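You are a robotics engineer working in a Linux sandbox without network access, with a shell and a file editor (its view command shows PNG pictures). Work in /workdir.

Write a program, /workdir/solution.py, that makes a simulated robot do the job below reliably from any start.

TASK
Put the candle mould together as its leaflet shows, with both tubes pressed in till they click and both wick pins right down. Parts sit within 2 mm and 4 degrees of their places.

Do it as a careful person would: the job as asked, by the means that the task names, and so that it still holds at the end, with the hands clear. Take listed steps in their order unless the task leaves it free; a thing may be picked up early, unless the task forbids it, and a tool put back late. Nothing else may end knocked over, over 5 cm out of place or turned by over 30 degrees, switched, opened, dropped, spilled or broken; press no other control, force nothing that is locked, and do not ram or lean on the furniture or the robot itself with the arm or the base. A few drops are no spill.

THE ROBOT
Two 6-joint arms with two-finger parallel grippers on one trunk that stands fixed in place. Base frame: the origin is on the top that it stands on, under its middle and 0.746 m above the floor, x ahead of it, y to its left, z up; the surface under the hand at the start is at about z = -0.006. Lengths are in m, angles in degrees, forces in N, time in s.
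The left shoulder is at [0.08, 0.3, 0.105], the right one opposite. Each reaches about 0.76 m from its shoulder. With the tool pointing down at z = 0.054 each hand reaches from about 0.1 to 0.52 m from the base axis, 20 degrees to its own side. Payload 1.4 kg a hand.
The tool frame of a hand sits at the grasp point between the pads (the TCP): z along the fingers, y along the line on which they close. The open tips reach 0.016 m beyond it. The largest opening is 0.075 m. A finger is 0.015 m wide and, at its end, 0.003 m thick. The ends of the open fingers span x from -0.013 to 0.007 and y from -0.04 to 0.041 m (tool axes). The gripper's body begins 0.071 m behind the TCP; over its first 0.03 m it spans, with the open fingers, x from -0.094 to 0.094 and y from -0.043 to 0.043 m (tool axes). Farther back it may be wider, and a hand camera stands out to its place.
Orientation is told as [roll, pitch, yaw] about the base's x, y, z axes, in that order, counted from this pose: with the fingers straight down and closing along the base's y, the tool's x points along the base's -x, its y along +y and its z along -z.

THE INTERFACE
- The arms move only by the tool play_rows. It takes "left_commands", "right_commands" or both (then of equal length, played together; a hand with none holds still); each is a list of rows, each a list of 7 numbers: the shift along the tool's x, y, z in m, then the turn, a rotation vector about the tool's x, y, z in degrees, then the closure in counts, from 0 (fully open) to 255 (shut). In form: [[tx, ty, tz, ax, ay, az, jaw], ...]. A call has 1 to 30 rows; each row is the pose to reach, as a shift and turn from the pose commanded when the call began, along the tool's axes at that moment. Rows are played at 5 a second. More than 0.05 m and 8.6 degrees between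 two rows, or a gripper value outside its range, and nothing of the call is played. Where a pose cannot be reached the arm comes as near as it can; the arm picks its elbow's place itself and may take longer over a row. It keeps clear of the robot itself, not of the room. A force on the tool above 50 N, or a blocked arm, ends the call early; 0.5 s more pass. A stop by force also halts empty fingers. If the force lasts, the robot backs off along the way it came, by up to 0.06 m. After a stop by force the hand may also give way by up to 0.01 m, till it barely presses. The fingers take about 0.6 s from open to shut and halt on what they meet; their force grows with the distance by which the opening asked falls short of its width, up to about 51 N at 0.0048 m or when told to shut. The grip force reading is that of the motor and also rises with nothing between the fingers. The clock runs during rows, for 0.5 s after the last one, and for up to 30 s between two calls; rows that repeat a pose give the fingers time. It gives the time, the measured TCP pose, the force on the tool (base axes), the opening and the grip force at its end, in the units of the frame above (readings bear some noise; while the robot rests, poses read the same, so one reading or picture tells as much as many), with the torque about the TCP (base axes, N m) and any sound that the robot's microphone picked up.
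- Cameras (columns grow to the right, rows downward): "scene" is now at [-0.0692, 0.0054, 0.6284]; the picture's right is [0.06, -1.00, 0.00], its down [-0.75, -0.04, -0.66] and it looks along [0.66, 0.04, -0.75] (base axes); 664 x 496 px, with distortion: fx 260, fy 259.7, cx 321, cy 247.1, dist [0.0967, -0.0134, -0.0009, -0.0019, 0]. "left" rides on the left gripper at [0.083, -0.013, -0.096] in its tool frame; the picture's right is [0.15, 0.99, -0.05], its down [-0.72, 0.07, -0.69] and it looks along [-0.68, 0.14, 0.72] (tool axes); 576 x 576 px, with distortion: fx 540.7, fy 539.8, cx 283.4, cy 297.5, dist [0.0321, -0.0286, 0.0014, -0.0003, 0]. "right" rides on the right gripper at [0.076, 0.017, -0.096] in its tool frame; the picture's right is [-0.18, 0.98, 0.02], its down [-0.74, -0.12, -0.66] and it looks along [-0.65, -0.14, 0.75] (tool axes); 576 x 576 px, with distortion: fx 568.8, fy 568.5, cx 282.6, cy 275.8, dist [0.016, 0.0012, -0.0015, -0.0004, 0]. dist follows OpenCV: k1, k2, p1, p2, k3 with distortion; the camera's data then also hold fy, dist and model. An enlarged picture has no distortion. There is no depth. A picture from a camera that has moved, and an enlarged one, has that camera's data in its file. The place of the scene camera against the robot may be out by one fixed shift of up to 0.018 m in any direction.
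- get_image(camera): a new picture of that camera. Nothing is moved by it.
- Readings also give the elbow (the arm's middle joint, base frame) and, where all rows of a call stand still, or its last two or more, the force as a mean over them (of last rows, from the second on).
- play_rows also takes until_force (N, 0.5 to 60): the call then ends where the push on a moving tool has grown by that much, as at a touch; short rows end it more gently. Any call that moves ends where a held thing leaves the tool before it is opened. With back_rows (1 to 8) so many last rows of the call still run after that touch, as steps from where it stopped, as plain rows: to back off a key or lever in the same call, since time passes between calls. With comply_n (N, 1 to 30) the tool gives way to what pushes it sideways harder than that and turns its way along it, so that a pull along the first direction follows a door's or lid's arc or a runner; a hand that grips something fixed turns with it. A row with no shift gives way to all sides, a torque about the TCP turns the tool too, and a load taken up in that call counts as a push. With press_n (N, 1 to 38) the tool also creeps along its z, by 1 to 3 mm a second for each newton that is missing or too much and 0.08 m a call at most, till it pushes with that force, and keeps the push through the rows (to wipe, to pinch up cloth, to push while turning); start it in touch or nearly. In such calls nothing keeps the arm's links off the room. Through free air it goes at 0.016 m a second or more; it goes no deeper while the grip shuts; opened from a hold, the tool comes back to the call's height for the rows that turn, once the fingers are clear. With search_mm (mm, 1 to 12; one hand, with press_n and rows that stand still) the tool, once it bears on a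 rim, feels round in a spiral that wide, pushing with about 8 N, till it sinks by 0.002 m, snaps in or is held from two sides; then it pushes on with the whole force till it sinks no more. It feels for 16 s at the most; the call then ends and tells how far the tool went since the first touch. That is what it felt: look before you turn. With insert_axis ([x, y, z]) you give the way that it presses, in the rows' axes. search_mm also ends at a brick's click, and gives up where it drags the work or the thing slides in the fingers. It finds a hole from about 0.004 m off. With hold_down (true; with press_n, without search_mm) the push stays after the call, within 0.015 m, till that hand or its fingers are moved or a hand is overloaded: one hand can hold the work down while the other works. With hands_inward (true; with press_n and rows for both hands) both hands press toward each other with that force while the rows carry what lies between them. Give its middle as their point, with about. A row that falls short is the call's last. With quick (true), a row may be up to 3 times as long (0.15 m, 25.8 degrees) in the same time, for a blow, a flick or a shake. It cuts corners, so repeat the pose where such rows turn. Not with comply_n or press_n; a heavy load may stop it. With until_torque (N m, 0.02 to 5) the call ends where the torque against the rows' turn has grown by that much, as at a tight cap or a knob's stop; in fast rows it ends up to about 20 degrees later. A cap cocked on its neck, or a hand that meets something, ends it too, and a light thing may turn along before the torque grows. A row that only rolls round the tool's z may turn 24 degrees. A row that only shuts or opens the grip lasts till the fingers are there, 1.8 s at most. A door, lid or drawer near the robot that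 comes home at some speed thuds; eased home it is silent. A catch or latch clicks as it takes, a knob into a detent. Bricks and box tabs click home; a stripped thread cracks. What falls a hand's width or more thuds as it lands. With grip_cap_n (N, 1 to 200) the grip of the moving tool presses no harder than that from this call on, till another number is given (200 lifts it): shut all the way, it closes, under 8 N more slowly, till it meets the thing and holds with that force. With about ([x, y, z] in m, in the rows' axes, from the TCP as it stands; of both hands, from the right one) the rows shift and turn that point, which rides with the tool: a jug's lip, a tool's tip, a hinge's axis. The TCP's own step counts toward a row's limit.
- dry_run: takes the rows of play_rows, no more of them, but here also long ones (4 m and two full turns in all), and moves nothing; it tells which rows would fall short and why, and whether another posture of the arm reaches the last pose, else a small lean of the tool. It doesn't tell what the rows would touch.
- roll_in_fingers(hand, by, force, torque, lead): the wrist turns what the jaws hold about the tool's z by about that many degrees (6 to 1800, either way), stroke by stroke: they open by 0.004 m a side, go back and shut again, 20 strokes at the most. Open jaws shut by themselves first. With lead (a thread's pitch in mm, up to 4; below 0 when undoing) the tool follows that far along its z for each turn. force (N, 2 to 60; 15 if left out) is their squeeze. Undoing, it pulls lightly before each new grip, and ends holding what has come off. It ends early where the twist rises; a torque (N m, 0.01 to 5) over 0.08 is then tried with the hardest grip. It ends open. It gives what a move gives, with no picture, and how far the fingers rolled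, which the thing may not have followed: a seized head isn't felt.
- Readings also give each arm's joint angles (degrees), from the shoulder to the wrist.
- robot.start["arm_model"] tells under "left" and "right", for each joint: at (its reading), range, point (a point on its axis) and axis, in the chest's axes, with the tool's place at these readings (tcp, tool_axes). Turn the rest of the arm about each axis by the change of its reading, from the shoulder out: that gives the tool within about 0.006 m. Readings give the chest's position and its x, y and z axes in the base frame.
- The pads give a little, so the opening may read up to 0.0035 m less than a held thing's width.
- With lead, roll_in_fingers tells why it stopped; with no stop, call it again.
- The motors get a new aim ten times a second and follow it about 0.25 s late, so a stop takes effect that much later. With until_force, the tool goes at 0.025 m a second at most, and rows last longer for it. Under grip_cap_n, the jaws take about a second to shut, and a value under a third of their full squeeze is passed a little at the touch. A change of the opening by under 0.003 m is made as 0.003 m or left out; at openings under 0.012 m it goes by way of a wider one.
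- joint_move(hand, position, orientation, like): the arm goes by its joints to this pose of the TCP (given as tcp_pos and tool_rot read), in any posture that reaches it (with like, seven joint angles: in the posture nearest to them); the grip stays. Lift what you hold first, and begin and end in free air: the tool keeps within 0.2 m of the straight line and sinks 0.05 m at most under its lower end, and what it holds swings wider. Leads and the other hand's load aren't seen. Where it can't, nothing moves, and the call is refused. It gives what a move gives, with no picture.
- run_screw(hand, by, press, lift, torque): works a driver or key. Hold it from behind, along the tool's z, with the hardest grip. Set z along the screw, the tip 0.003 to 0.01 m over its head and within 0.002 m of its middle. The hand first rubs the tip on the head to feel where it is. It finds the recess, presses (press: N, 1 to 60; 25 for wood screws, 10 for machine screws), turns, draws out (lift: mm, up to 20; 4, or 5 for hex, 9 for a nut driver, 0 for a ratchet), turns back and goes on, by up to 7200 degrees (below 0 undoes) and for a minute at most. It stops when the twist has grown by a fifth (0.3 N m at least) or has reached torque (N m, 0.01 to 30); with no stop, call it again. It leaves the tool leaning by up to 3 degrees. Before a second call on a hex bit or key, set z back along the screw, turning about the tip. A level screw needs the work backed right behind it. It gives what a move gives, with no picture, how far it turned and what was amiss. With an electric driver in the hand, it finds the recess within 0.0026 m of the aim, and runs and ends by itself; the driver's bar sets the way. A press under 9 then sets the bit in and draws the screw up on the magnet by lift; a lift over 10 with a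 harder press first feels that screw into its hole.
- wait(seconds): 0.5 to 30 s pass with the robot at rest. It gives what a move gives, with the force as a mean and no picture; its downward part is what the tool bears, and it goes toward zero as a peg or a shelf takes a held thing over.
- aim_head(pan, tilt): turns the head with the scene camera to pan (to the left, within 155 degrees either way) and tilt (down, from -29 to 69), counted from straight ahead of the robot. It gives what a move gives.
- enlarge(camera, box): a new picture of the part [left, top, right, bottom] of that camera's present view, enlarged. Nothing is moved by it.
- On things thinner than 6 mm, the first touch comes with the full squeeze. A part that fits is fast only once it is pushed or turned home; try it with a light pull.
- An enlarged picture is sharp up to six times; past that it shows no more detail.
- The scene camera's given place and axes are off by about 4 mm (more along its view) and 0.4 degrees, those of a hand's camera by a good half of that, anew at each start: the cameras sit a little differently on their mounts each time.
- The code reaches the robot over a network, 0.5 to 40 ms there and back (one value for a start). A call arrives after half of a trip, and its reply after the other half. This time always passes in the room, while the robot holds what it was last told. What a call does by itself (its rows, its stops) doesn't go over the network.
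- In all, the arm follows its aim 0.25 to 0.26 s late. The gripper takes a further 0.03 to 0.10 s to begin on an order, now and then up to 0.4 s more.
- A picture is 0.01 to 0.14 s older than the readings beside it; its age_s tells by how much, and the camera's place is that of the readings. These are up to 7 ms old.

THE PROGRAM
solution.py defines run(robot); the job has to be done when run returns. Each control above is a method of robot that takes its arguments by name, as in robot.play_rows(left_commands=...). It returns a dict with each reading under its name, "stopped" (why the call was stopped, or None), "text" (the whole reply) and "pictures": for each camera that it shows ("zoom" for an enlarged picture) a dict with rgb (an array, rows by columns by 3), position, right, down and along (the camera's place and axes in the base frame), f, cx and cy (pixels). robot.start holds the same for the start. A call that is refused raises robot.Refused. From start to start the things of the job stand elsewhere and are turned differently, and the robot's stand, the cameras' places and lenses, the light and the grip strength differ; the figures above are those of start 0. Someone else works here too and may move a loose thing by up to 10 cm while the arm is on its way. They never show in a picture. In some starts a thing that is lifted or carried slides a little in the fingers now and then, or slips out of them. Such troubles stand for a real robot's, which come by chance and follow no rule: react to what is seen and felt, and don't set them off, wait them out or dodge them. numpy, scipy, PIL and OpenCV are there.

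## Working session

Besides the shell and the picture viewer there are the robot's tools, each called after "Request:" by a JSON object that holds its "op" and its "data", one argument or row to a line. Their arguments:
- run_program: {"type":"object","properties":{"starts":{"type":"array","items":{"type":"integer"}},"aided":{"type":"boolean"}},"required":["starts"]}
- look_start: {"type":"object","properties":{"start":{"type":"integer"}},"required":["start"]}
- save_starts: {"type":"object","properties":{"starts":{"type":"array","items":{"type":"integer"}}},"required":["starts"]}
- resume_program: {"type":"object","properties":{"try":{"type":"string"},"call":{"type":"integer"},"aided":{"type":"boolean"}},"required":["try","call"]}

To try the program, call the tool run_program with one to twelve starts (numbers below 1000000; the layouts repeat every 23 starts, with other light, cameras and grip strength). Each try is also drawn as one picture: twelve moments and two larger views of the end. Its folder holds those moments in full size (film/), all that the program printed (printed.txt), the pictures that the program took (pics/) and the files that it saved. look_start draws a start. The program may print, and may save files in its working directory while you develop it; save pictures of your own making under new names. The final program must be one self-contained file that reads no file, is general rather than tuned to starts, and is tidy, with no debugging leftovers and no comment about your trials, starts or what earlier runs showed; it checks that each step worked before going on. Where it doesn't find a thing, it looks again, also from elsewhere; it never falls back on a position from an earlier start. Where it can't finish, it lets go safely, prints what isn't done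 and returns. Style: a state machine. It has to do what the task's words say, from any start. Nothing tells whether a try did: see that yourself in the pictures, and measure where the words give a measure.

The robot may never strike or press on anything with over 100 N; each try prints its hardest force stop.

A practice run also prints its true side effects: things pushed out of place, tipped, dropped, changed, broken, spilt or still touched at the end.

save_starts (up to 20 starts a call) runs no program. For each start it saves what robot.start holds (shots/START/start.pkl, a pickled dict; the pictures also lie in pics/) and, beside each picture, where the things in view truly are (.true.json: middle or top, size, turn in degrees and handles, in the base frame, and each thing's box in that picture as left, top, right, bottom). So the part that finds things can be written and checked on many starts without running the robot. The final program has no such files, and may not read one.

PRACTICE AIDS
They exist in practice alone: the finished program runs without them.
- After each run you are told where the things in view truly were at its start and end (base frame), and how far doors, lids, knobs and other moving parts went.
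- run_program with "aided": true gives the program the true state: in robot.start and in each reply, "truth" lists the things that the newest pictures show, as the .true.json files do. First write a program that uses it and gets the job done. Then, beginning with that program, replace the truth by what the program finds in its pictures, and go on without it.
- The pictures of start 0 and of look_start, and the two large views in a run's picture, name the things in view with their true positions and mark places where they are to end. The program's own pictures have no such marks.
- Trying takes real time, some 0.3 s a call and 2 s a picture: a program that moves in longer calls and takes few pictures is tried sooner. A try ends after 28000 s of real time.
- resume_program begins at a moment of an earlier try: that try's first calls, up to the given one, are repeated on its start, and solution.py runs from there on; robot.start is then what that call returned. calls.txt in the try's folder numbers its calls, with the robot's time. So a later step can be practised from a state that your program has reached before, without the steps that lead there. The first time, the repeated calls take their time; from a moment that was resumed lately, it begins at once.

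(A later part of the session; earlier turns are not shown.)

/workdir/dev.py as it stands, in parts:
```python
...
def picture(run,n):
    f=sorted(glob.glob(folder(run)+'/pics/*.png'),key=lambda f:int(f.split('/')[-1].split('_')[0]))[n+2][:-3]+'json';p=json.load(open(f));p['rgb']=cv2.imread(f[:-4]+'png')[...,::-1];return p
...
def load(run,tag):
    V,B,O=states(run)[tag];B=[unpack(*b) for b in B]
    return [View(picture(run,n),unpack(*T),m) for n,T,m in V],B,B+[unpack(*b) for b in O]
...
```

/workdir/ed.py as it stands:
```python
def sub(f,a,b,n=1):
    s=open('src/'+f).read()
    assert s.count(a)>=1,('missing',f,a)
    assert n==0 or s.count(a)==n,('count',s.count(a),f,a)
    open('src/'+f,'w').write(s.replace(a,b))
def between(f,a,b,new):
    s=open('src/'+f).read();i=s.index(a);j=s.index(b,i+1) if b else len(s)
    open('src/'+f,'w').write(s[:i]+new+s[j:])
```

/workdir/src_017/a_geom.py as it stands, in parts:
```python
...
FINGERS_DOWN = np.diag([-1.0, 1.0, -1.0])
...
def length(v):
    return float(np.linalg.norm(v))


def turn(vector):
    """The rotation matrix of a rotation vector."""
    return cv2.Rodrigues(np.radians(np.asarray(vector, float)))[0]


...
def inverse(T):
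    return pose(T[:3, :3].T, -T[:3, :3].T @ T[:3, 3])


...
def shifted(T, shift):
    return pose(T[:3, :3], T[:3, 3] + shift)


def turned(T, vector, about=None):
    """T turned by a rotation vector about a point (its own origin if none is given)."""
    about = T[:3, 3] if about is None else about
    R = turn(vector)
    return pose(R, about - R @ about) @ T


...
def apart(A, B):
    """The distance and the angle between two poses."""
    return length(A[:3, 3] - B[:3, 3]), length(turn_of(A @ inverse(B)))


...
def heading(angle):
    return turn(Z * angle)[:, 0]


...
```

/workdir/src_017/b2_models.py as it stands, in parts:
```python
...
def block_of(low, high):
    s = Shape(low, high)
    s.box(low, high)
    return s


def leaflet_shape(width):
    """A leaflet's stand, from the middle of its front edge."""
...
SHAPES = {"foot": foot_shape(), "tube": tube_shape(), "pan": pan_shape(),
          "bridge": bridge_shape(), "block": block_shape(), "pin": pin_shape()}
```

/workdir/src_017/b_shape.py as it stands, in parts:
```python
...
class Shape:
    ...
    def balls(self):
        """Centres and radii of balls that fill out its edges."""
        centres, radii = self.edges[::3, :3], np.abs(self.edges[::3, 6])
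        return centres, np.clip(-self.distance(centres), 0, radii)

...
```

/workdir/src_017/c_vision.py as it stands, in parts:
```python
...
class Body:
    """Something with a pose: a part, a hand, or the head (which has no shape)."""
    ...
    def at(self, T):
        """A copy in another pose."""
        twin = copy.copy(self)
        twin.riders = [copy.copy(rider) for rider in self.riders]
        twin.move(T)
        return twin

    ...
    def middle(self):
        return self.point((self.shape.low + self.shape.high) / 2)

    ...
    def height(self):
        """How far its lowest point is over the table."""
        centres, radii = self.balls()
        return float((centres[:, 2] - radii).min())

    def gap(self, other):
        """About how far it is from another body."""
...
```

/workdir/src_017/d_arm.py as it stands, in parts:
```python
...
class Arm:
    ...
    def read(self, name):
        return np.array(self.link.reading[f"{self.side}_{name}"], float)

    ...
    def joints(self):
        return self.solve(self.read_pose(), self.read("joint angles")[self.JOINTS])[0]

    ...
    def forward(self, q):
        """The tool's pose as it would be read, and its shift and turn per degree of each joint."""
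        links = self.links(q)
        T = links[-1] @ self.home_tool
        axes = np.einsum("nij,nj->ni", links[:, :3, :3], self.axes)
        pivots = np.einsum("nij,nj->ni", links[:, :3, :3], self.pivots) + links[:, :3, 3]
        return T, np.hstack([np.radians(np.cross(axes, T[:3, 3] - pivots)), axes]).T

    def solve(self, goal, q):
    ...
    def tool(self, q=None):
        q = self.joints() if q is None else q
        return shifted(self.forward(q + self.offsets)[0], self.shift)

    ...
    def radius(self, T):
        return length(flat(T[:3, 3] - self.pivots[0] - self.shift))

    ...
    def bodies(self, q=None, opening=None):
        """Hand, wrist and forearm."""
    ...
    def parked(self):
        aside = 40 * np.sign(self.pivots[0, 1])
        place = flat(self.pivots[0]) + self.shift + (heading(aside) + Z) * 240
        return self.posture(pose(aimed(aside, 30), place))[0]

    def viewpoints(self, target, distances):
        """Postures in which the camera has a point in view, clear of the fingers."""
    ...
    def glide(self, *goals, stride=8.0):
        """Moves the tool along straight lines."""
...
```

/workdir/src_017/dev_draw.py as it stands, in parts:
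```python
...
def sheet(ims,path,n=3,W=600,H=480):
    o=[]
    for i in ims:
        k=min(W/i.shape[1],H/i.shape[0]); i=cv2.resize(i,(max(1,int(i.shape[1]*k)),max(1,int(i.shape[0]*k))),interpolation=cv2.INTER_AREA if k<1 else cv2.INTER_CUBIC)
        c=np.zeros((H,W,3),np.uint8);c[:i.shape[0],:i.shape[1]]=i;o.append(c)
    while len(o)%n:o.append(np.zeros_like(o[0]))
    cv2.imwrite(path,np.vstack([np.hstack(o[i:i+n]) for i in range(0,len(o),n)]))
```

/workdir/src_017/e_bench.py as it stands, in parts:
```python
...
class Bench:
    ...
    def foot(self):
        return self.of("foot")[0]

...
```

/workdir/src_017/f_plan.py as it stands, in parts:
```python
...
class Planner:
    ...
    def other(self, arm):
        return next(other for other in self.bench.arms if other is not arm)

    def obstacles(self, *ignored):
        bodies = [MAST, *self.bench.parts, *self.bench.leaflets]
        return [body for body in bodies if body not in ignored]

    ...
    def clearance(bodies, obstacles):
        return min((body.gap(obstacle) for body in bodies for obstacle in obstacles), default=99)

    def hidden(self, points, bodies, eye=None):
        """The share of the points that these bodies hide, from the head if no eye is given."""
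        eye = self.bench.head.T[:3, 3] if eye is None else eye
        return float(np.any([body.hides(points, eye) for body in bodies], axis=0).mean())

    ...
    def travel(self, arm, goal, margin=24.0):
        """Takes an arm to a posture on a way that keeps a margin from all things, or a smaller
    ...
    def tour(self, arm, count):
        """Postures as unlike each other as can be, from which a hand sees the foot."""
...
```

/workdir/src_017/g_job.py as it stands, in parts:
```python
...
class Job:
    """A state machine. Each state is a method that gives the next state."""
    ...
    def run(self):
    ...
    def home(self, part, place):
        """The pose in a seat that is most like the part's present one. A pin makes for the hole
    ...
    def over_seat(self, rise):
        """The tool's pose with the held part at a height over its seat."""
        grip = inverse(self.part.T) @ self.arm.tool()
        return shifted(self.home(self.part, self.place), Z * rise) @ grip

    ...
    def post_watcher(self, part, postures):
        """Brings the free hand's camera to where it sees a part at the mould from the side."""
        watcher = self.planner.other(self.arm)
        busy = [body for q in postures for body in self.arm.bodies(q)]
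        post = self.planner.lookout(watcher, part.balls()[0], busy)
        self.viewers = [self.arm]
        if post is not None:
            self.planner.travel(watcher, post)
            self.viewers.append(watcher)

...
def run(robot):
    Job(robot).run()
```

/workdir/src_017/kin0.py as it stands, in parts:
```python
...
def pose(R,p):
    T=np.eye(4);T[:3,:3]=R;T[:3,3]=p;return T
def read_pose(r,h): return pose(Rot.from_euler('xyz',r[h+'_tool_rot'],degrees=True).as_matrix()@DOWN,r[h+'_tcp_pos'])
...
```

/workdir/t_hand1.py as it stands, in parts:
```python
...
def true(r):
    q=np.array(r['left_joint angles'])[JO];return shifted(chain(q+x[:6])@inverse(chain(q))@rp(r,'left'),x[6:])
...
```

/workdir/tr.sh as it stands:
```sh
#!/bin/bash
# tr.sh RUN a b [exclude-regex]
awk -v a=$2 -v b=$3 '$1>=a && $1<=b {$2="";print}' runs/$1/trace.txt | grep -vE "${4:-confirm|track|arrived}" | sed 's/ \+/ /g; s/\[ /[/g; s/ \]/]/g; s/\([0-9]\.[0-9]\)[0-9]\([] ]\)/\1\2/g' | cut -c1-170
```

```bash
cd /workdir && python3 - <<'E'
import json,pickle,glob
for c in ('scene','left','right'):
    d=json.load(open(f'shots/8/pics/000_{c}.true.json'))
    print(c,[k for k in d if k!='things'])
    for t in d['things']: print('  ',{k:v for k,v in t.items() if k!='box'})
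s=pickle.load(open('shots/8/start.pkl','rb'))
print(s.keys())
print(s['arm_model']['left']['range'], s['arm_model']['left']['point'])
E
cat src/dev_draw.py; ./tr.sh 017_start8 150 400 'confirm|track|arrived|nudge|misfit|push|off|sight' | head -40
```

```text
scene ['time_s']
   {'name': 'candle mould foot', 'centre': [0.26, 0.041, 0.013], 'size': [0.158, 0.084, 0.027], 'yaw': -100.0, 'tilt': 0, 'foot_top_z': [-0.001, 0.026]}
   {'name': 'copper pouring pan', 'centre': [0.439, 0.19, 0.011], 'size': [0.134, 0.059, 0.023], 'yaw': -86.0, 'tilt': 0, 'foot_top_z': [-0.001, 0.022]}
   {'name': 'wooden wick bridge', 'centre': [0.193, -0.071, 0.009], 'size': [0.16, 0.017, 0.019], 'yaw': -43.0, 'tilt': 0, 'foot_top_z': [-0.001, 0.018]}
   {'name': 'wick pin', 'centre': [0.374, 0.029, 0.068], 'size': [0.016, 0.016, 0.126], 'yaw': -81.0, 'tilt': 2, 'foot_top_z': [0.005, 0.132]}
   {'name': 'wick pin', 'centre': [0.384, -0.021, 0.068], 'size': [0.016, 0.016, 0.126], 'yaw': -81.0, 'tilt': 2, 'foot_top_z': [0.005, 0.132]}
   {'name': 'tin mould tube', 'centre': [0.309, 0.198, 0.042], 'size': [0.044, 0.044, 0.085], 'yaw': -109.0, 'tilt': 0, 'foot_top_z': [-0.001, 0.084]}
   {'name': 'tin mould tube', 'centre': [0.332, 0.264, 0.042], 'size': [0.044, 0.044, 0.085], 'yaw': -126.0, 'tilt': 0, 'foot_top_z': [-0.001, 0.084]}
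   {'name': 'escape wheel', 'centre': [0.376, -0.251, 0.035], 'size': [0.039, 0.039, 0.052], 'yaw': -108.0, 'tilt': 0, 'foot_top_z': [0.009, 0.061]}
   {'name': 'blue steel anchor', 'centre': [0.349, -0.334, 0.034], 'size': [0.052, 0.032, 0.05], 'yaw': -108.0, 'tilt': 0, 'foot_top_z': [0.009, 0.059]}
   {'name': 'minute wheel', 'centre': [0.297, -0.224, 0.035], 'size': [0.061, 0.061, 0.052], 'yaw': -108.0, 'tilt': 0, 'foot_top_z': [0.009, 0.061]}
   {'name': 'small wheel', 'centre': [0.27, -0.311, 0.035], 'size': [0.051, 0.051, 0.052], 'yaw': -108.0, 'tilt': 0, 'foot_top_z': [0.009, 0.061]}
   {'name': 'peg board', 'centre': [0.272, -0.264, 0.014], 'size': [0.165, 0.256, 0.029], 'yaw': -108.0, 'tilt': 0, 'foot_top_z': [-0.001, 0.028]}
   {'name': 'great wheel', 'centre': [0.194, -0.239, 0.035], 'size': [0.08, 0.08, 0.052], 'yaw': -108.0, 'tilt': 0, 'foot_top_z': [0.009, 0.061]}
   {'name': 'clockwork leaflet', 'centre': [0.48, -0.533, 0.126], 'size': [0.4, 0.183, 0.253], 'yaw': -102.0, 'tilt': 0, 'foot_top_z': [-0.001, 0.252]}
   {'name': 'clock back plate', 'centre': [0.232, -0.478, 0.062], 'size': [0.15, 0.224, 0.127], 'yaw': -110.0, 'tilt': 0, 'foot_top_z': [-0.001, 0.126]}
   {'name': 'wick pin block', 'centre': [0.38, 0.003, 0.02], 'size': [0.059, 0.105, 0.042], 'yaw': 9.0, 'tilt': 0, 'foot_top_z': [-0.001, 0.041]}
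left ['time_s']
   {'name': 'candle mould foot', 'centre': [0.26, 0.041, 0.013], 'size': [0.158, 0.084, 0.027], 'yaw': -100.0, 'tilt': 0, 'foot_top_z': [-0.001, 0.026]}
   {'name': 'copper pouring pan', 'centre': [0.439, 0.19, 0.011], 'size': [0.134, 0.059, 0.023], 'yaw': -86.0, 'tilt': 0, 'foot_top_z': [-0.001, 0.022]}
   {'name': 'wooden wick bridge', 'centre': [0.193, -0.071, 0.009], 'size': [0.16, 0.017, 0.019], 'yaw': -43.0, 'tilt': 0, 'foot_top_z': [-0.001, 0.018]}
   {'name': 'wick pin', 'centre': [0.374, 0.029, 0.068], 'size': [0.016, 0.016, 0.126], 'yaw': -81.0, 'tilt': 2, 'foot_top_z': [0.005, 0.132]}
   {'name': 'wick pin', 'centre': [0.384, -0.021, 0.068], 'size': [0.016, 0.016, 0.126], 'yaw': -81.0, 'tilt': 2, 'foot_top_z': [0.005, 0.132]}
   {'name': 'tin mould tube', 'centre': [0.309, 0.198, 0.042], 'size': [0.044, 0.044, 0.085], 'yaw': -109.0, 'tilt': 0, 'foot_top_z': [-0.001, 0.084]}
   {'name': 'tin mould tube', 'centre': [0.332, 0.264, 0.042], 'size': [0.044, 0.044, 0.085], 'yaw': -126.0, 'tilt': 0, 'foot_top_z': [-0.001, 0.084]}
   {'name': 'escape wheel', 'centre': [0.376, -0.251, 0.035], 'size': [0.039, 0.039, 0.052], 'yaw': -108.0, 'tilt': 0, 'foot_top_z': [0.009, 0.061]}
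   {'name': 'blue steel anchor', 'centre': [0.349, -0.334, 0.034], 'size': [0.052, 0.032, 0.05], 'yaw': -108.0, 'tilt': 0, 'foot_top_z': [0.009, 0.059]}
   {'name': 'minute wheel', 'centre': [0.297, -0.224, 0.035], 'size': [0.061, 0.061, 0.052], 'yaw': -108.0, 'tilt': 0, 'foot_top_z': [0.009, 0.061]}
   {'name': 'small wheel', 'centre': [0.27, -0.311, 0.035], 'size': [0.051, 0.051, 0.052], 'yaw': -108.0, 'tilt': 0, 'foot_top_z': [0.009, 0.061]}
   {'name': 'peg board', 'centre': [0.272, -0.264, 0.014], 'size': [0.165, 0.256, 0.029], 'yaw': -108.0, 'tilt': 0, 'foot_top_z': [-0.001, 0.028]}
   {'name': 'great wheel', 'centre': [0.194, -0.239, 0.035], 'size': [0.08, 0.08, 0.052], 'yaw': -108.0, 'tilt': 0, 'foot_top_z': [0.009, 0.061]}
   {'name': 'clockwork leaflet', 'centre': [0.48, -0.533, 0.126], 'size': [0.4, 0.183, 0.253], 'yaw': -102.0, 'tilt': 0, 'foot_top_z': [-0.001, 0.252]}
   {'name': 'clock back plate', 'centre': [0.232, -0.478, 0.062], 'size': [0.15, 0.224, 0.127], 'yaw': -110.0, 'tilt': 0, 'foot_top_z': [-0.001, 0.126]}
   {'name': 'wick pin block', 'centre': [0.38, 0.003, 0.02], 'size': [0.059, 0.105, 0.042], 'yaw': 9.0, 'tilt': 0, 'foot_top_z': [-0.001, 0.041]}
right ['time_s']
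   {'name': 'candle mould foot', 'centre': [0.26, 0.041, 0.013], 'size': [0.158, 0.084, 0.027], 'yaw': -100.0, 'tilt': 0, 'foot_top_z': [-0.001, 0.026]}
   {'name': 'copper pouring pan', 'centre': [0.439, 0.19, 0.011], 'size': [0.134, 0.059, 0.023], 'yaw': -86.0, 'tilt': 0, 'foot_top_z': [-0.001, 0.022]}
   {'name': 'wooden wick bridge', 'centre': [0.193, -0.071, 0.009], 'size': [0.16, 0.017, 0.019], 'yaw': -43.0, 'tilt': 0, 'foot_top_z': [-0.001, 0.018]}
   {'name': 'wick pin', 'centre': [0.374, 0.029, 0.068], 'size': [0.016, 0.016, 0.126], 'yaw': -81.0, 'tilt': 2, 'foot_top_z': [0.005, 0.132]}
   {'name': 'wick pin', 'centre': [0.384, -0.021, 0.068], 'size': [0.016, 0.016, 0.126], 'yaw': -81.0, 'tilt': 2, 'foot_top_z': [0.005, 0.132]}
   {'name': 'tin mould tube', 'centre': [0.309, 0.198, 0.042], 'size': [0.044, 0.044, 0.085], 'yaw': -109.0, 'tilt': 0, 'foot_top_z': [-0.001, 0.084]}
   {'name': 'tin mould tube', 'centre': [0.332, 0.264, 0.042], 'size': [0.044, 0.044, 0.085], 'yaw': -126.0, 'tilt': 0, 'foot_top_z': [-0.001, 0.084]}
   {'name': 'escape wheel', 'centre': [0.376, -0.251, 0.035], 'size': [0.039, 0.039, 0.052], 'yaw': -108.0, 'tilt': 0, 'foot_top_z': [0.009, 0.061]}
   {'name': 'blue steel anchor', 'centre': [0.349, -0.334, 0.034], 'size': [0.052, 0.032, 0.05], 'yaw': -108.0, 'tilt': 0, 'foot_top_z': [0.009, 0.059]}
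   {'name': 'minute wheel', 'centre': [0.297, -0.224, 0.035], 'size': [0.061, 0.061, 0.052], 'yaw': -108.0, 'tilt': 0, 'foot_top_z': [0.009, 0.061]}
   {'name': 'small wheel', 'centre': [0.27, -0.311, 0.035], 'size': [0.051, 0.051, 0.052], 'yaw': -108.0, 'tilt': 0, 'foot_top_z': [0.009, 0.061]}
   {'name': 'peg board', 'centre': [0.272, -0.264, 0.014], 'size': [0.165, 0.256, 0.029], 'yaw': -108.0, 'tilt': 0, 'foot_top_z': [-0.001, 0.028]}
   {'name': 'great wheel', 'centre': [0.194, -0.239, 0.035], 'size': [0.08, 0.08, 0.052], 'yaw': -108.0, 'tilt': 0, 'foot_top_z': [0.009, 0.061]}
   {'name': 'clockwork leaflet', 'centre': [0.48, -0.533, 0.126], 'size': [0.4, 0.183, 0.253], 'yaw': -102.0, 'tilt': 0, 'foot_top_z': [-0.001, 0.252]}
   {'name': 'clock back plate', 'centre': [0.232, -0.478, 0.062], 'size': [0.15, 0.224, 0.127], 'yaw': -110.0, 'tilt': 0, 'foot_top_z': [-0.001, 0.126]}
   {'name': 'wick pin block', 'centre': [0.38, 0.003, 0.02], 'size': [0.059, 0.105, 0.042], 'yaw': 9.0, 'tilt': 0, 'foot_top_z': [-0.001, 0.041]}
dict_keys(['stopped', 'text', 't', 'left_tcp_pos', 'left_tool_rot', 'left_ft_force', 'left_torque', 'left_width', 'left_gripper_force', 'left_joint angles', 'left_elbow', 'right_tcp_pos', 'right_tool_rot', 'right_ft_force', 'right_torque', 'right_width', 'right_gripper_force', 'right_joint angles', 'right_elbow', 'chest position', 'chest axes', 'head pan, tilt', 'pictures', 'arm_model'])
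[[-148.0, 173.0], [-88.0, 118.0], [0.0, 0.0], [2.0, 175.0], [-88.0, 88.0], [2.0, 178.0], [-118.0, 118.0]] [[0.06, 0.3, -0.0409], [0.08, 0.2998, 0.0], [0.08, 0.2998, 0.0], [0.1927, 0.299, 0.2388], [0.4447, 0.2971, 0.2505], [0.482, 0.2968, 0.1754], [0.4415, 0.2969, 0.1412]]
def draw(view,bodies,others=(),up=2,crop=True,text=''):
    im=cv2.resize(view.rgb[...,::-1],None,fx=up,fy=up,interpolation=cv2.INTER_CUBIC); P=[]
    for b in bodies:
        o=Outline(view,b,others).search(4)
        if not len(o.points): continue
        m,w=o.misses(1.2); P.append(o.pixels)
        for p,ww in zip(o.pixels,w):
            cv2.circle(im,tuple(np.rint(((p+0.5)*up-0.5)*4).astype(int)),4 if up>1 else 3,(0,255,0) if ww>0.4 else (255,0,255),-1,cv2.LINE_AA,2)
    if crop and P:
        P=np.vstack(P); lo=np.maximum(P.min(0)-20,0).astype(int)*up; hi=(P.max(0)+20).astype(int)*up
        im=np.ascontiguousarray(im[lo[1]:hi[1],lo[0]:hi[0]])
    cv2.putText(im,text,(3,14),0,0.5,(0,255,255),1)
    return im
def sheet(ims,path,n=3,W=600,H=480):
    o=[]
    for i in ims:
        k=min(W/i.shape[1],H/i.shape[0]); i=cv2.resize(i,(max(1,int(i.shape[1]*k)),max(1,int(i.shape[0]*k))),interpolation=cv2.INTER_AREA if k<1 else cv2.INTER_CUBIC)
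        c=np.zeros((H,W,3),np.uint8);c[:i.shape[0],:i.shape[1]]=i;o.append(c)
    while len(o)%n:o.append(np.zeros_like(o[0]))
    cv2.imwrite(path,np.vstack([np.hstack(o[i:i+n]) for i in range(0,len(o),n)]))
158 == choose
158 chosen pan left 3.7 8.0 [0 0 88.0] 8
158 == approach
158 travel left 1 -0.0 [127.2 21.5] [12.5 24.0 88.2 68.0 83.4 -74.8]
160 == grasp
168 gripped 58.3 58.9 58.5
168 == lift
170 == carry
170 travel left 5 -0.0 [16.3 13.8] [53.5 15.6 83.5 77.7 85.1 -47.2]
172 travel right 1 -0.0 [85.3 48.9] [24.6 -26.9 103.2 82.0 61.6 -49.5]
173 == align
183 == enter
187 == lower
187 == release
191 == inspect
194 RESULT pan 0.5 0.1 0.28
194 == survey
194 travel right 1 -0.0 [59.4 88.3] [-39.4 -19.4 95.4 75.5 90.0 -1.4]
195 travel left 1 -0.0 [20.1 127.8] [-39.0 -19.8 95.7 76.5 91.1 -0.3]
202 == choose
202 chosen bridge left 4.7 8.0 [0 0 96.5] 9
202 == approach
202 SETBACK the left arm has no clear way
202 == recover
206 == survey
211 == choose
211 chosen bridge right 5.2 16.0 [0 0 96.5] 9
211 == approach
211 SETBACK the right arm has no clear way
211 == recover
215 == survey
220 == choose
220 chosen bridge left 5.7 8.0 [0 0 96.5] 9
220 == approach
220 SETBACK the left arm has no clear way
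220 == recover
224 == survey
224 travel left 1 -0.0 [128.5 127.8] [-39.0 -19.8 95.7 76.5 91.1 -0.3]
230 == choose
230 chosen bridge right 6.2 16.0 [0 0 96.5] 9
```

```bash
cd /workdir && cat > sim.py <<'E'
# offline kinematic harness: python3 sim.py FIRST LAST [seed]  (seed>0: one part moved <=10cm)
exec(open('dev.py').read().split('if __name__')[0])
NAMES={'candle mould foot':'foot','copper pouring pan':'pan','wooden wick bridge':'bridge','wick pin':'pin','tin mould tube':'tube','wick pin block':'block'}
LOG=[];VERB=int(os.environ.get('V',0))
def trace(*a,**k):
    LOG.append(a)
    if VERB and not str(a[0]).startswith(' '): print(*a)
def world(n):
    th={}
    for c in('scene','left','right'):
        for t in json.load(open(f'shots/{n}/pics/000_{c}.true.json'))['things']: th[t['name'],tuple(t['centre'])]=t
    th=list(th.values());foot=[t for t in th if t['name']=='candle mould foot'][0]
    z0=foot['foot_top_z'][0]*1000;size=max(foot['size'])*1000/150
    parts=[];leaf=[];clutter=[]
    for t in th:
        c=np.array(t['centre'])*1000;s=np.array(t['size'])*1000;k=NAMES.get(t['name']);yaw=t['yaw']
        c[2]=t['foot_top_z'][0]*1000-z0
        if k:
            if s[1]>s[0]+5:yaw+=90
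            parts.append(Body(k,pose(turn(Z*yaw),c),SHAPES[k],size))
        elif 'leaflet' in t['name']:
            if s[0]>s[1]:yaw+=90
            if np.cos(np.radians(yaw))<0:yaw+=180
            b=Body('leaflet',pose(turn(Z*yaw),c-heading(yaw)*90),leaflet_shape(max(s[:2])+10))
            (leaf if abs(c[1])<520 else clutter).append(b)
        else: clutter.append(Body(t['name'],pose(turn(Z*yaw),c),block_of((-s[0]/2,-s[1]/2,0),(s[0]/2,s[1]/2,s[2]))))
    return parts,leaf,clutter,z0
class Fake:
    class Refused(Exception):pass
    def __init__(s,n): s.start=pickle.load(open(f'shots/{n}/start.pkl','rb'));s.r={k:v for k,v in s.start.items() if k!='pictures'};s.rows=0;s.worst={}
    def bind(s,job,clutter):
        s.job=job;s.clutter=clutter;s.cmd={a.side:a.read_pose() for a in job.arms};s.q={a.side:a.joints() for a in job.arms}
    def play_rows(s,**k):
        for arm in s.job.arms:
            rows=k.get(arm.side+'_commands');d=arm.side
            if not rows:continue
            assert len(rows)<=30
            base=s.cmd[d];text='';inhand=inverse(arm.tool())@arm.held.T if arm.held else None
            for i,row in enumerate(rows):
                T=base@pose(turn(row[3:6]),np.array(row[:3])*1000);a=apart(T,s.cmd[d])
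                if a[0]>50 or a[1]>8.6: raise s.Refused('row too long %s'%(a,))
                q,ok=arm.solve(T,s.q[d]);s.cmd[d]=T;s.rows+=1
                if not ok or (q<arm.limits[:,0]-.5).any() or (q>arm.limits[:,1]+.5).any():text='out of reach';q=q.clip(*arm.limits.T)
                e=q-s.q[d];s.q[d]=s.q[d]+np.sign(e)*np.maximum(np.abs(e)-arm.TRAIL,0)
                if np.abs(e).max()>1 and i%2:
                    B=arm.bodies(s.q[d])+([arm.held.at(arm.tool(s.q[d])@inhand)] if arm.held else [])
                    for o in s.clutter+s.job.bench.leaflets+s.job.planner.other(arm).bodies():
                        g=min(b.gap(o) for b in B)
                        if g<s.worst.get(o.kind,(15,))[0]:s.worst[o.kind]=(round(g),STATE[0])
            w=75*(1-rows[-1][6]/255)
            if s.job.hold and w<1:w=s.job.hold.width*s.job.part.size
            T=arm.forward(s.q[d])[0];s.r=dict(s.r)
            s.r.update({d+'_tcp_pos':T[:3,3]/1000,d+'_tool_rot':Rotation.from_matrix(T[:3,:3]@FINGERS_DOWN).as_euler('xyz',degrees=True),d+'_joint angles':np.insert(s.q[d],2,0),d+'_width':w/1000,'text':text,'stopped':None})
        return s.r
STATE=['']
def simulate(n,seed=0):
    LOG.clear();parts,leaf,clutter,z0=world(n);rng=np.random.default_rng([n,seed]);note=''
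    robot=Fake(n);job=Job(robot);robot.bind(job,clutter);b=job.bench
    for a in job.arms:a.find_mount=lambda p:None
    if seed:
        p=rng.choice([p for p in parts if p.kind!='pin']);group=[p]+[q for q in parts if p.kind=='block' and q.kind=='pin' and q.gap(p)<0];T0=[g.T for g in group]
        for _ in range(200):
            d=heading(rng.uniform(0,360))*rng.uniform(40,100);a=rng.uniform(-20,20)
            for g,T in zip(group,T0):g.T=shifted(turned(T,Z*a,T0[0][:3,3]),d)
            if p.T[0,3]>140 and all(p.gap(o)>8 and length(p.middle()-o.middle())>30 for o in parts+leaf+clutter if o not in group):break
        else:
            for g,T in zip(group,T0):g.T=T
        note='%s->(%d,%d)'%(p.kind,*p.T[:2,3])
    def first_look():
        b.head=Body('head',pose(p=(-66,20,620-z0)));b.leaflets=leaf;b.parts=list(parts)
        if hasattr(b,'clutter'): b.clutter=[c for c in clutter if c.kind!='leaflet']
        for a in job.arms:a.shift=np.array([0,0,-z0]);a.offsets=rng.normal(size=6)*(.5,.5,.5,2,2,2)
    b.first_look=first_look;b.survey=lambda *a,**k:None;b.track=lambda *a,**k:True;b.confirm=lambda *a,**k:True
    job.sight=lambda *a,**k:0.0
    def calibrate():
        for arm in job.arms:
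            for q in job.planner.tour(arm,4):job.planner.travel(arm,q,margin=45)
            job.planner.travel(arm,arm.parked(),margin=45)
        return job.choose
    def press():
        job.arm.glide(job.over_seat(0));job.clicked.append(job.part);return job.release
    rel=job.release
    def release():
        job.part.T=job.home(job.part,job.place);job.arm.held=None;return rel()
    job.calibrate=calibrate if os.environ.get('TOUR') else job.choose;job.press=press;job.release=release
    globals()['JOB']=job
    t=time.time();import io,contextlib
    with contextlib.redirect_stdout(sys.stdout if VERB else io.StringIO()): job.run()
    o=[]
    for l in LOG:
        if l[0]=='chosen':o.append('%s%s c%.1f t%d'%(l[1][:2],l[2][0].upper(),l[3],l[4]))
        if l[0]=='SETBACK':o.append('[%s]'%str(l[1])[4:40])
        if l[0]=='nopost':o.append('NOPOST')
    ok=len(job.built)==6
    print(n,seed,note,'ok' if ok else 'FAIL','%ds'%(time.time()-t),robot.rows,robot.worst or '',*(o if not ok or any(x[0] in'[N' for x in o) or os.environ.get('ALL') else []),flush=True)
_tr=trace
def trace(*a,**k):
    if a[0]=='==':STATE[0]=a[1]+(':'+JOB.part.kind if 'JOB' in globals() and JOB.part else '')
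    _tr(*a,**k)
if __name__=='__main__':
    from multiprocessing import Pool
    a=[int(x) for x in sys.argv[1:]];seeds=range(a[2],a[-1]+1) if len(a)>2 else [0]
    jobs=[(n,s) for s in seeds for n in range(a[0],a[1]+1)]
    if len(jobs)==1:simulate(*jobs[0])
    else:
        with Pool(2) as p:p.starmap(simulate,jobs,1)
E
python3 - <<'E'
from ed import *
sub('g_job.py',"        if post is not None:\n","        trace('post' if post is not None else 'nopost')\n        if post is not None:\n")
E
export OMP_NUM_THREADS=1 OPENBLAS_NUM_THREADS=1; time ALL=1 timeout 560 python3 sim.py 0 22 2>&1 | cut -c1-260
```

```text
1 0  ok 22s 1299  tuL c1.5 t0 tuL c1.7 t0 paL c4.0 t0 brL c4.2 t0 piL c4.8 t26 piR c4.9 t32 NOPOST
0 0  ok 24s 1321  tuL c1.4 t0 tuL c2.2 t0 paL c3.9 t0 brL c4.3 t0 piL c4.8 t26 piL c4.8 t26
2 0  ok 22s 1112 {'minute wheel': (10, 'grasp:bridge')} tuL c1.5 t0 tuL c1.8 t0 NOPOST paL c3.6 t0 NOPOST brL c4.4 t8 piR c5.1 t26 NOPOST piR c5.2 t32 NOPOST
3 0  ok 24s 1300  tuL c1.4 t0 tuL c1.7 t0 paL c2.9 t0 brL c4.4 t8 piL c5.0 t26 piL c5.0 t26
4 0  ok 22s 1241  tuL c1.5 t0 tuL c2.0 t8 paL c3.5 t8 brL c3.9 t8 piL c4.8 t26 NOPOST piL c5.0 t32 NOPOST
5 0  ok 25s 1130  tuL c1.4 t0 tuL c1.9 t0 paL c3.5 t0 brL c4.6 t0 NOPOST piR c4.7 t26 NOPOST piR c4.6 t26 NOPOST
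6 0  ok 23s 1157  tuL c1.4 t0 tuL c2.2 t0 paL c3.6 t0 brL c4.8 t0 piR c4.9 t26 NOPOST piR c4.8 t32 NOPOST
7 0  ok 23s 1333  tuL c1.5 t0 tuL c2.0 t0 paL c2.7 t0 brL c4.4 t0 piL c4.4 t26 piL c4.3 t26
8 0  FAIL 24s 680  tuL c1.8 t0 tuL c1.8 t0 NOPOST paL c3.4 t0 brL c4.6 t8 [left arm has no clear way] brR c5.1 t8 [right arm has no clear way] brL c5.6 t8 [left arm has no clear way] brR c6.1 t8 [right arm has no clear way] brL c6.6 t8 [left arm has no clear w
9 0  ok 26s 1349  tuL c1.5 t0 tuL c2.1 t0 paL c3.2 t0 brL c4.0 t0 [left arm has no clear way] brL c5.0 t0 [left arm has no clear way] brL c5.6 t0 piL c4.5 t26 piL c4.7 t26
10 0  ok 22s 1253  tuL c1.5 t0 tuL c2.0 t0 paL c3.3 t0 brL c3.5 t0 piL c4.8 t26 piL c5.3 t26
11 0  ok 21s 1225  tuL c1.5 t0 tuL c1.7 t0 paL c3.3 t0 brL c4.2 t0 piL c5.0 t32 NOPOST piL c5.0 t32 NOPOST
12 0  ok 26s 1174  tuL c1.6 t0 tuL c2.2 t8 paL c3.6 t0 NOPOST brL c4.6 t8 piR c4.6 t26 piL c4.6 t26 NOPOST
13 0  ok 24s 1295  tuL c1.6 t0 tuL c1.8 t0 paL c3.4 t0 brL c4.1 t0 piR c5.1 t32 NOPOST piL c5.4 t26
14 0  ok 22s 1091  tuL c1.5 t0 tuL c2.1 t8 NOPOST paL c3.7 t8 brR c5.0 t16 piR c4.8 t26 NOPOST piR c4.7 t32 NOPOST
15 0  ok 26s 1193  tuL c1.5 t0 tuL c1.8 t0 paL c3.5 t0 brL c4.7 t0 piR c4.5 t26 NOPOST piR c4.8 t32 NOPOST
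16 0  ok 22s 1155  tuL c1.5 t0 tuL c1.5 t0 paL c2.9 t0 brL c3.8 t0 piL c4.6 t26 NOPOST piL c4.6 t26 NOPOST
17 0  ok 24s 1250  tuL c1.4 t0 tuL c2.0 t0 paL c3.8 t0 brR c5.4 t16 [right arm has no clear way] brL c6.1 t0 piR c4.7 t26 NOPOST piL c5.1 t26
18 0  ok 22s 1255  tuL c1.4 t0 tuL c1.7 t0 paL c3.6 t0 brL c4.4 t0 piL c4.9 t26 piR c4.8 t32 NOPOST
19 0  ok 23s 1275 {'peg board': (12, 'approach:bridge')} tuL c1.5 t0 tuL c1.8 t0 paL c3.3 t0 brL c4.5 t8 piR c4.8 t32 NOPOST piL c4.8 t26
20 0  ok 24s 1329  tuL c1.6 t0 tuL c2.1 t8 paL c3.5 t0 brR c5.0 t16 piR c4.9 t32 piL c4.9 t26
21 0  ok 24s 1167 {'minute wheel': (7, 'approach:bridge')} tuL c1.5 t0 tuL c1.8 t0 paL c3.5 t8 brL c3.9 t0 NOPOST piL c4.6 t26 piL c4.7 t26 NOPOST
22 0  ok 22s 1395  tuL c1.6 t0 tuL c2.0 t8 paL c3.5 t8 brL c4.2 t8 piL c5.1 t32 piL c5.0 t26
real	4m39.602s
user	9m4.124s
sys	0m3.172s
```

```bash
cd /workdir && export OMP_NUM_THREADS=1 OPENBLAS_NUM_THREADS=1 && cat > t_post.py <<'E'
exec(open('sim.py').read().split("if __name__=='__main__':\n    from mul")[0])
old=Planner.lookout
def lookout(self,arm,points,busy):
    r=old(self,arm,points,busy)
    if r is None:
        target=points.mean(0);shown=np.vstack([points,self.bench.foot.balls()[0][::4]]);c=[]
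        for q in arm.viewpoints(target,(260,320,380)):
            b=arm.bodies(q);c.append((b[0].height()>110,self.clearance(b,busy)>45,self.clearance(b,self.obstacles())>28,self.hidden(shown,b)<.05))
        print(arm.side,target,arm.radius(pose(p=target)),len(c),np.sum(c,0))
    return r
Planner.lookout=lookout
oldt=Planner.travel
def travel(self,arm,goal,margin=24.):
    try: oldt(self,arm,goal,margin)
    except Setback:
        obs=self.obstacles(arm.held)+self.other(arm).bodies()
        print('NOWAY',arm.side,goal,arm.tool(goal)[:3,3],[(b.kind,o.kind,round(b.gap(o))) for b in arm.bodies(goal) for o in obs if b.gap(o)<30]);raise
Planner.travel=travel
Job.PATIENCE=2
for n in map(int,sys.argv[1:]):simulate(n)
E
(python3 t_post.py 2 4 5 > /tmp/a.txt &  python3 t_post.py 8 9 17 > /tmp/b.txt; wait); cat /tmp/a.txt /tmp/b.txt | cut -c1-250
```

```text
2 0  ok 28s 1112 {'minute wheel': (10, 'grasp:bridge')} tuL c1.5 t0 tuL c1.8 t0 NOPOST paL c3.6 t0 NOPOST brL c4.4 t8 piR c5.1 t26 NOPOST piR c5.2 t32 NOPOST
4 0  ok 24s 1241  tuL c1.5 t0 tuL c2.0 t8 paL c3.5 t8 brL c3.9 t8 piL c4.8 t26 NOPOST piL c5.0 t32 NOPOST
5 0  ok 28s 1130  tuL c1.4 t0 tuL c1.9 t0 paL c3.5 t0 brL c4.6 t0 NOPOST piR c4.7 t26 NOPOST piR c4.6 t26 NOPOST
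8 0  FAIL 19s 588  tuL c1.8 t0 tuL c1.8 t0 NOPOST paL c3.4 t0 brL c4.6 t8 [left arm has no clear way] brR c5.1 t8 [right arm has no clear way] brL c5.6 t8 [left arm has no clear way]
9 0  ok 26s 1349  tuL c1.5 t0 tuL c2.1 t0 paL c3.2 t0 brL c4.0 t0 [left arm has no clear way] brL c5.0 t0 [left arm has no clear way] brL c5.6 t0 piL c4.5 t26 piL c4.7 t26
17 0  ok 27s 1250  tuL c1.4 t0 tuL c2.0 t0 paL c3.8 t0 brR c5.4 t16 [right arm has no clear way] brL c6.1 t0 piR c4.7 t26 NOPOST piL c5.1 t26
```

```bash
cd /workdir && export OMP_NUM_THREADS=1 OPENBLAS_NUM_THREADS=1 && sed -i 's/np.sum(c,0))/np.sum(c,0),file=sys.stderr)/; s/if b.gap(o)<30\]);raise/if b.gap(o)<30],file=sys.stderr);raise/' t_post.py && (python3 t_post.py 2 4 5 > /tmp/a.txt 2>&1 &  python3 t_post.py 8 9 17 > /tmp/b.txt 2>&1; wait); cat /tmp/a.txt /tmp/b.txt | grep -v ' c1\.' | cut -c1-250
```

```text
right [225.1   49.77  89.63] 386.95467450033686 120 [120   7  65  69]
right [233.07  84.32 112.17] 421.67326733654306 105 [105   3  61  53]
left [225.1   49.77 208.2 ] 299.6220319819742 0 0.0
left [240.9  118.23 208.2 ] 256.30571623203224 0 0.0
right [329.67  84.81 213.47] 469.89714249664746 9 [9 0 9 7]
right [348.33  15.19 213.47] 427.1726099289204 12 [12  0 12  8]
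right [270.08  39.18 121.28] 399.1985104350211 92 [92  1 72 53]
left [256.01   9.01 196.34] 350.74375540374393 19 [19  0 17 12]
left [283.99  68.99 196.34] 321.6931075846993 7 [7 0 7 7]
right [253.78   5.73  91.29] 361.97016376633525 147 [147   4 110  92]
NOWAY left [69.87 30.77 81.48 62.61 98.12 26.15] [192.71 -70.73  58.9 ] [('left hand', 'foot', 24), ('left hand', 'pan', -4), ('left hand', 'bridge', 29), ('left hand', 'tube', 19)]
NOWAY right [ 64.46   0.33 117.75  55.85  80.82 -72.75] [193.29 -71.27  58.9 ] [('right hand', 'foot', 26), ('right hand', 'pan', -6), ('right hand', 'bridge', 29), ('right hand', 'tube', 21)]
NOWAY left [69.87 30.77 81.48 62.61 98.12 26.15] [192.71 -70.73  58.9 ] [('left hand', 'foot', 24), ('left hand', 'pan', -4), ('left hand', 'bridge', 29), ('left hand', 'tube', 19)]
NOWAY left [54.65 33.86 77.59 67.95 87.71 57.16] [260.   -40.97  58.26] [('left hand', 'foot', 28), ('left hand', 'pan', -4), ('left hand', 'bridge', 29), ('left hand', 'tube', 21)]
NOWAY left [54.65 33.86 77.59 67.95 87.71 57.16] [260.   -40.97  58.26] [('left hand', 'foot', 28), ('left hand', 'pan', -4), ('left hand', 'bridge', 29), ('left hand', 'tube', 21)]
NOWAY right [ 78.2   32.48  79.28  60.68 108.34  56.95] [152.29 112.44  56.71] [('right hand', 'mast', 13), ('right hand', 'bridge', 30)]
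left [288.99  64.27 189.76] 328.63772600873824 19 [19  0 18 10]
```

```bash
cd /workdir && python3 - <<'E'
import glob,re
for d in sorted(glob.glob('runs/017*'),key=lambda d:int(d.split('start')[1])):
    L=open(d+'/trace.txt').read().split('\n');st='';o=[];first=False
    for l in L:
        w=l.split()
        if len(w)<3:continue
        if w[2]=='==':st=w[3];first=True
        if w[2]=='chosen':k=w[3]
        if w[2]=='sight' and st=='lift':
            v=[float(x) for x in re.findall(r'-?\d+\.\d*',l.split('[')[1].split(']')[0])];o.append('%s %.0f/%.0f'%(k[:2],sum(x*x for x in v[:3])**.5,sum(x*x for x in v[3:])**.5))
        if w[2]=='misfit' and st=='align' and first:
            first=False;v=[float(x) for x in re.findall(r'-?\d+\.\d*',l.split('surprise')[1])];o.append('>%.0f'%sum(x*x for x in v)**.5)
    print(d[9:],*o)
E
ls runs/017_start8 runs/017_start8/pics | head -24; grep -n -B3 -A12 'left the tool' runs/017_start10/texts.txt | cut -c1-200 | head -30
```

```text
start1 tu 0/0 >2 tu 0/0 >1 pa 1/0 >1 br 9/0 >1 pi 2/1 >6 pi 1/1 >6
start2 tu 0/0 >1 tu 0/0 >0 pa 0/0 >2 br 1/0 >1 pi 3/2 >3 pi 1/0 >4
start3 tu 0/0 >1 tu 0/0 >1 pa 0/0 >1 br 0/0 >2 pi 5/2 >4 pi 3/2 >2
start4 tu 0/0 >2 tu 0/0 >1 pa 1/0 >4 br 0/0 >2 pi 1/1 >5 >3 >2 >2 >2 >2
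start5 tu 0/1 >2 tu 0/0 >1 pa 0/0 >1 br 1/0 >2 pi 4/3 >2 pi 1/1 >2
start6 tu 15/8 >4 tu 0/2 >3 pa 0/0 >4 br 1/0 >3 pi 2/1 >10 pi 1/1 >6
start7 tu 0/0 >3 tu 1/0 >4 pa 0/0 >3 br 1/0 >2 pi 2/1 >5 pi 2/1 >3
start8 tu 0/0 >3 tu 0/0 >1 pa 0/0 >1
start9 tu 0/0 >3 tu 1/0 >2 pa 0/0 >1
start10 tu 0/0 >1 tu 1/0 >1 pa 1/0 >1 br 0/0 >2 pi 3/1 >4 pi 2/1 >6
start11 tu 0/0 >2 tu 1/1 >1 pa 0/0 >1 br 1/1 >3 pi 2/1 >2 pi 3/1 >3
start17 tu 6/2 >2 tu 1/2 >4 pa 1/0 >8 br 1/1 >4 pi 1/0 >5 pi 5/2 >1 >1 >1
runs/017_start8:
calls.txt
film
film.png
log.pkl
pics
printed.txt
solution.py
states.pkl
texts.txt
trace.txt

runs/017_start8/pics:
000_left.json
000_left.png
000_right.json
000_right.png
000_scene.json
000_scene.png
005_scene.json
005_scene.png
006_zoom.json
006_zoom.png
007_zoom.json
1761-chest position: [0.0001, -0.0, 0.1051]
1762-chest axes: [[1.0, 0.0, 0.0], [0.0, 1.0, 0.0], [0.0, 0.0, 1.0]]
1763-head pan, tilt: [15.0, 55.9]
1764:stopped in row 7 (left hand): the held thing left the tool; the commanded pose is now the measured one
1765-#152 play_rows {}
1766-t: 218.4
1767-left_tcp_pos: [0.418, 0.2405, 0.0348]
1768-left_tool_rot: [0.0, -2.3, -75.2]
1769-left_ft_force: [0.5, 0.0, -1.2]
1770-left_mean force: [0.05, -0.04, 0.18]
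1771-left_torque: [-0.01, -0.01, 0.02]
1772-left_width: 0.07
1773-left_gripper_force: 0.2
1774-left_joint angles: [14.6, 25.8, 0.0, 93.1, 60.0, 88.0, -60.6]
1775-left_elbow: [0.1909, 0.2658, 0.3431]
1776-right_tcp_pos: [0.2488, -0.4541, 0.2376]
```

```bash
cd /workdir && python3 - <<'E'
exec(open('dev.py').read().split('if __name__')[0])
sheet([picture('017_start8',1)['rgb'][...,::-1],picture('017_start8',2)['rgb'][...,::-1],picture('017_start2',2)['rgb'][...,::-1],picture('017_start17',2)['rgb'][...,::-1]],'v/a.jpg',2,664,496)
E
```

```text
(no output)
```

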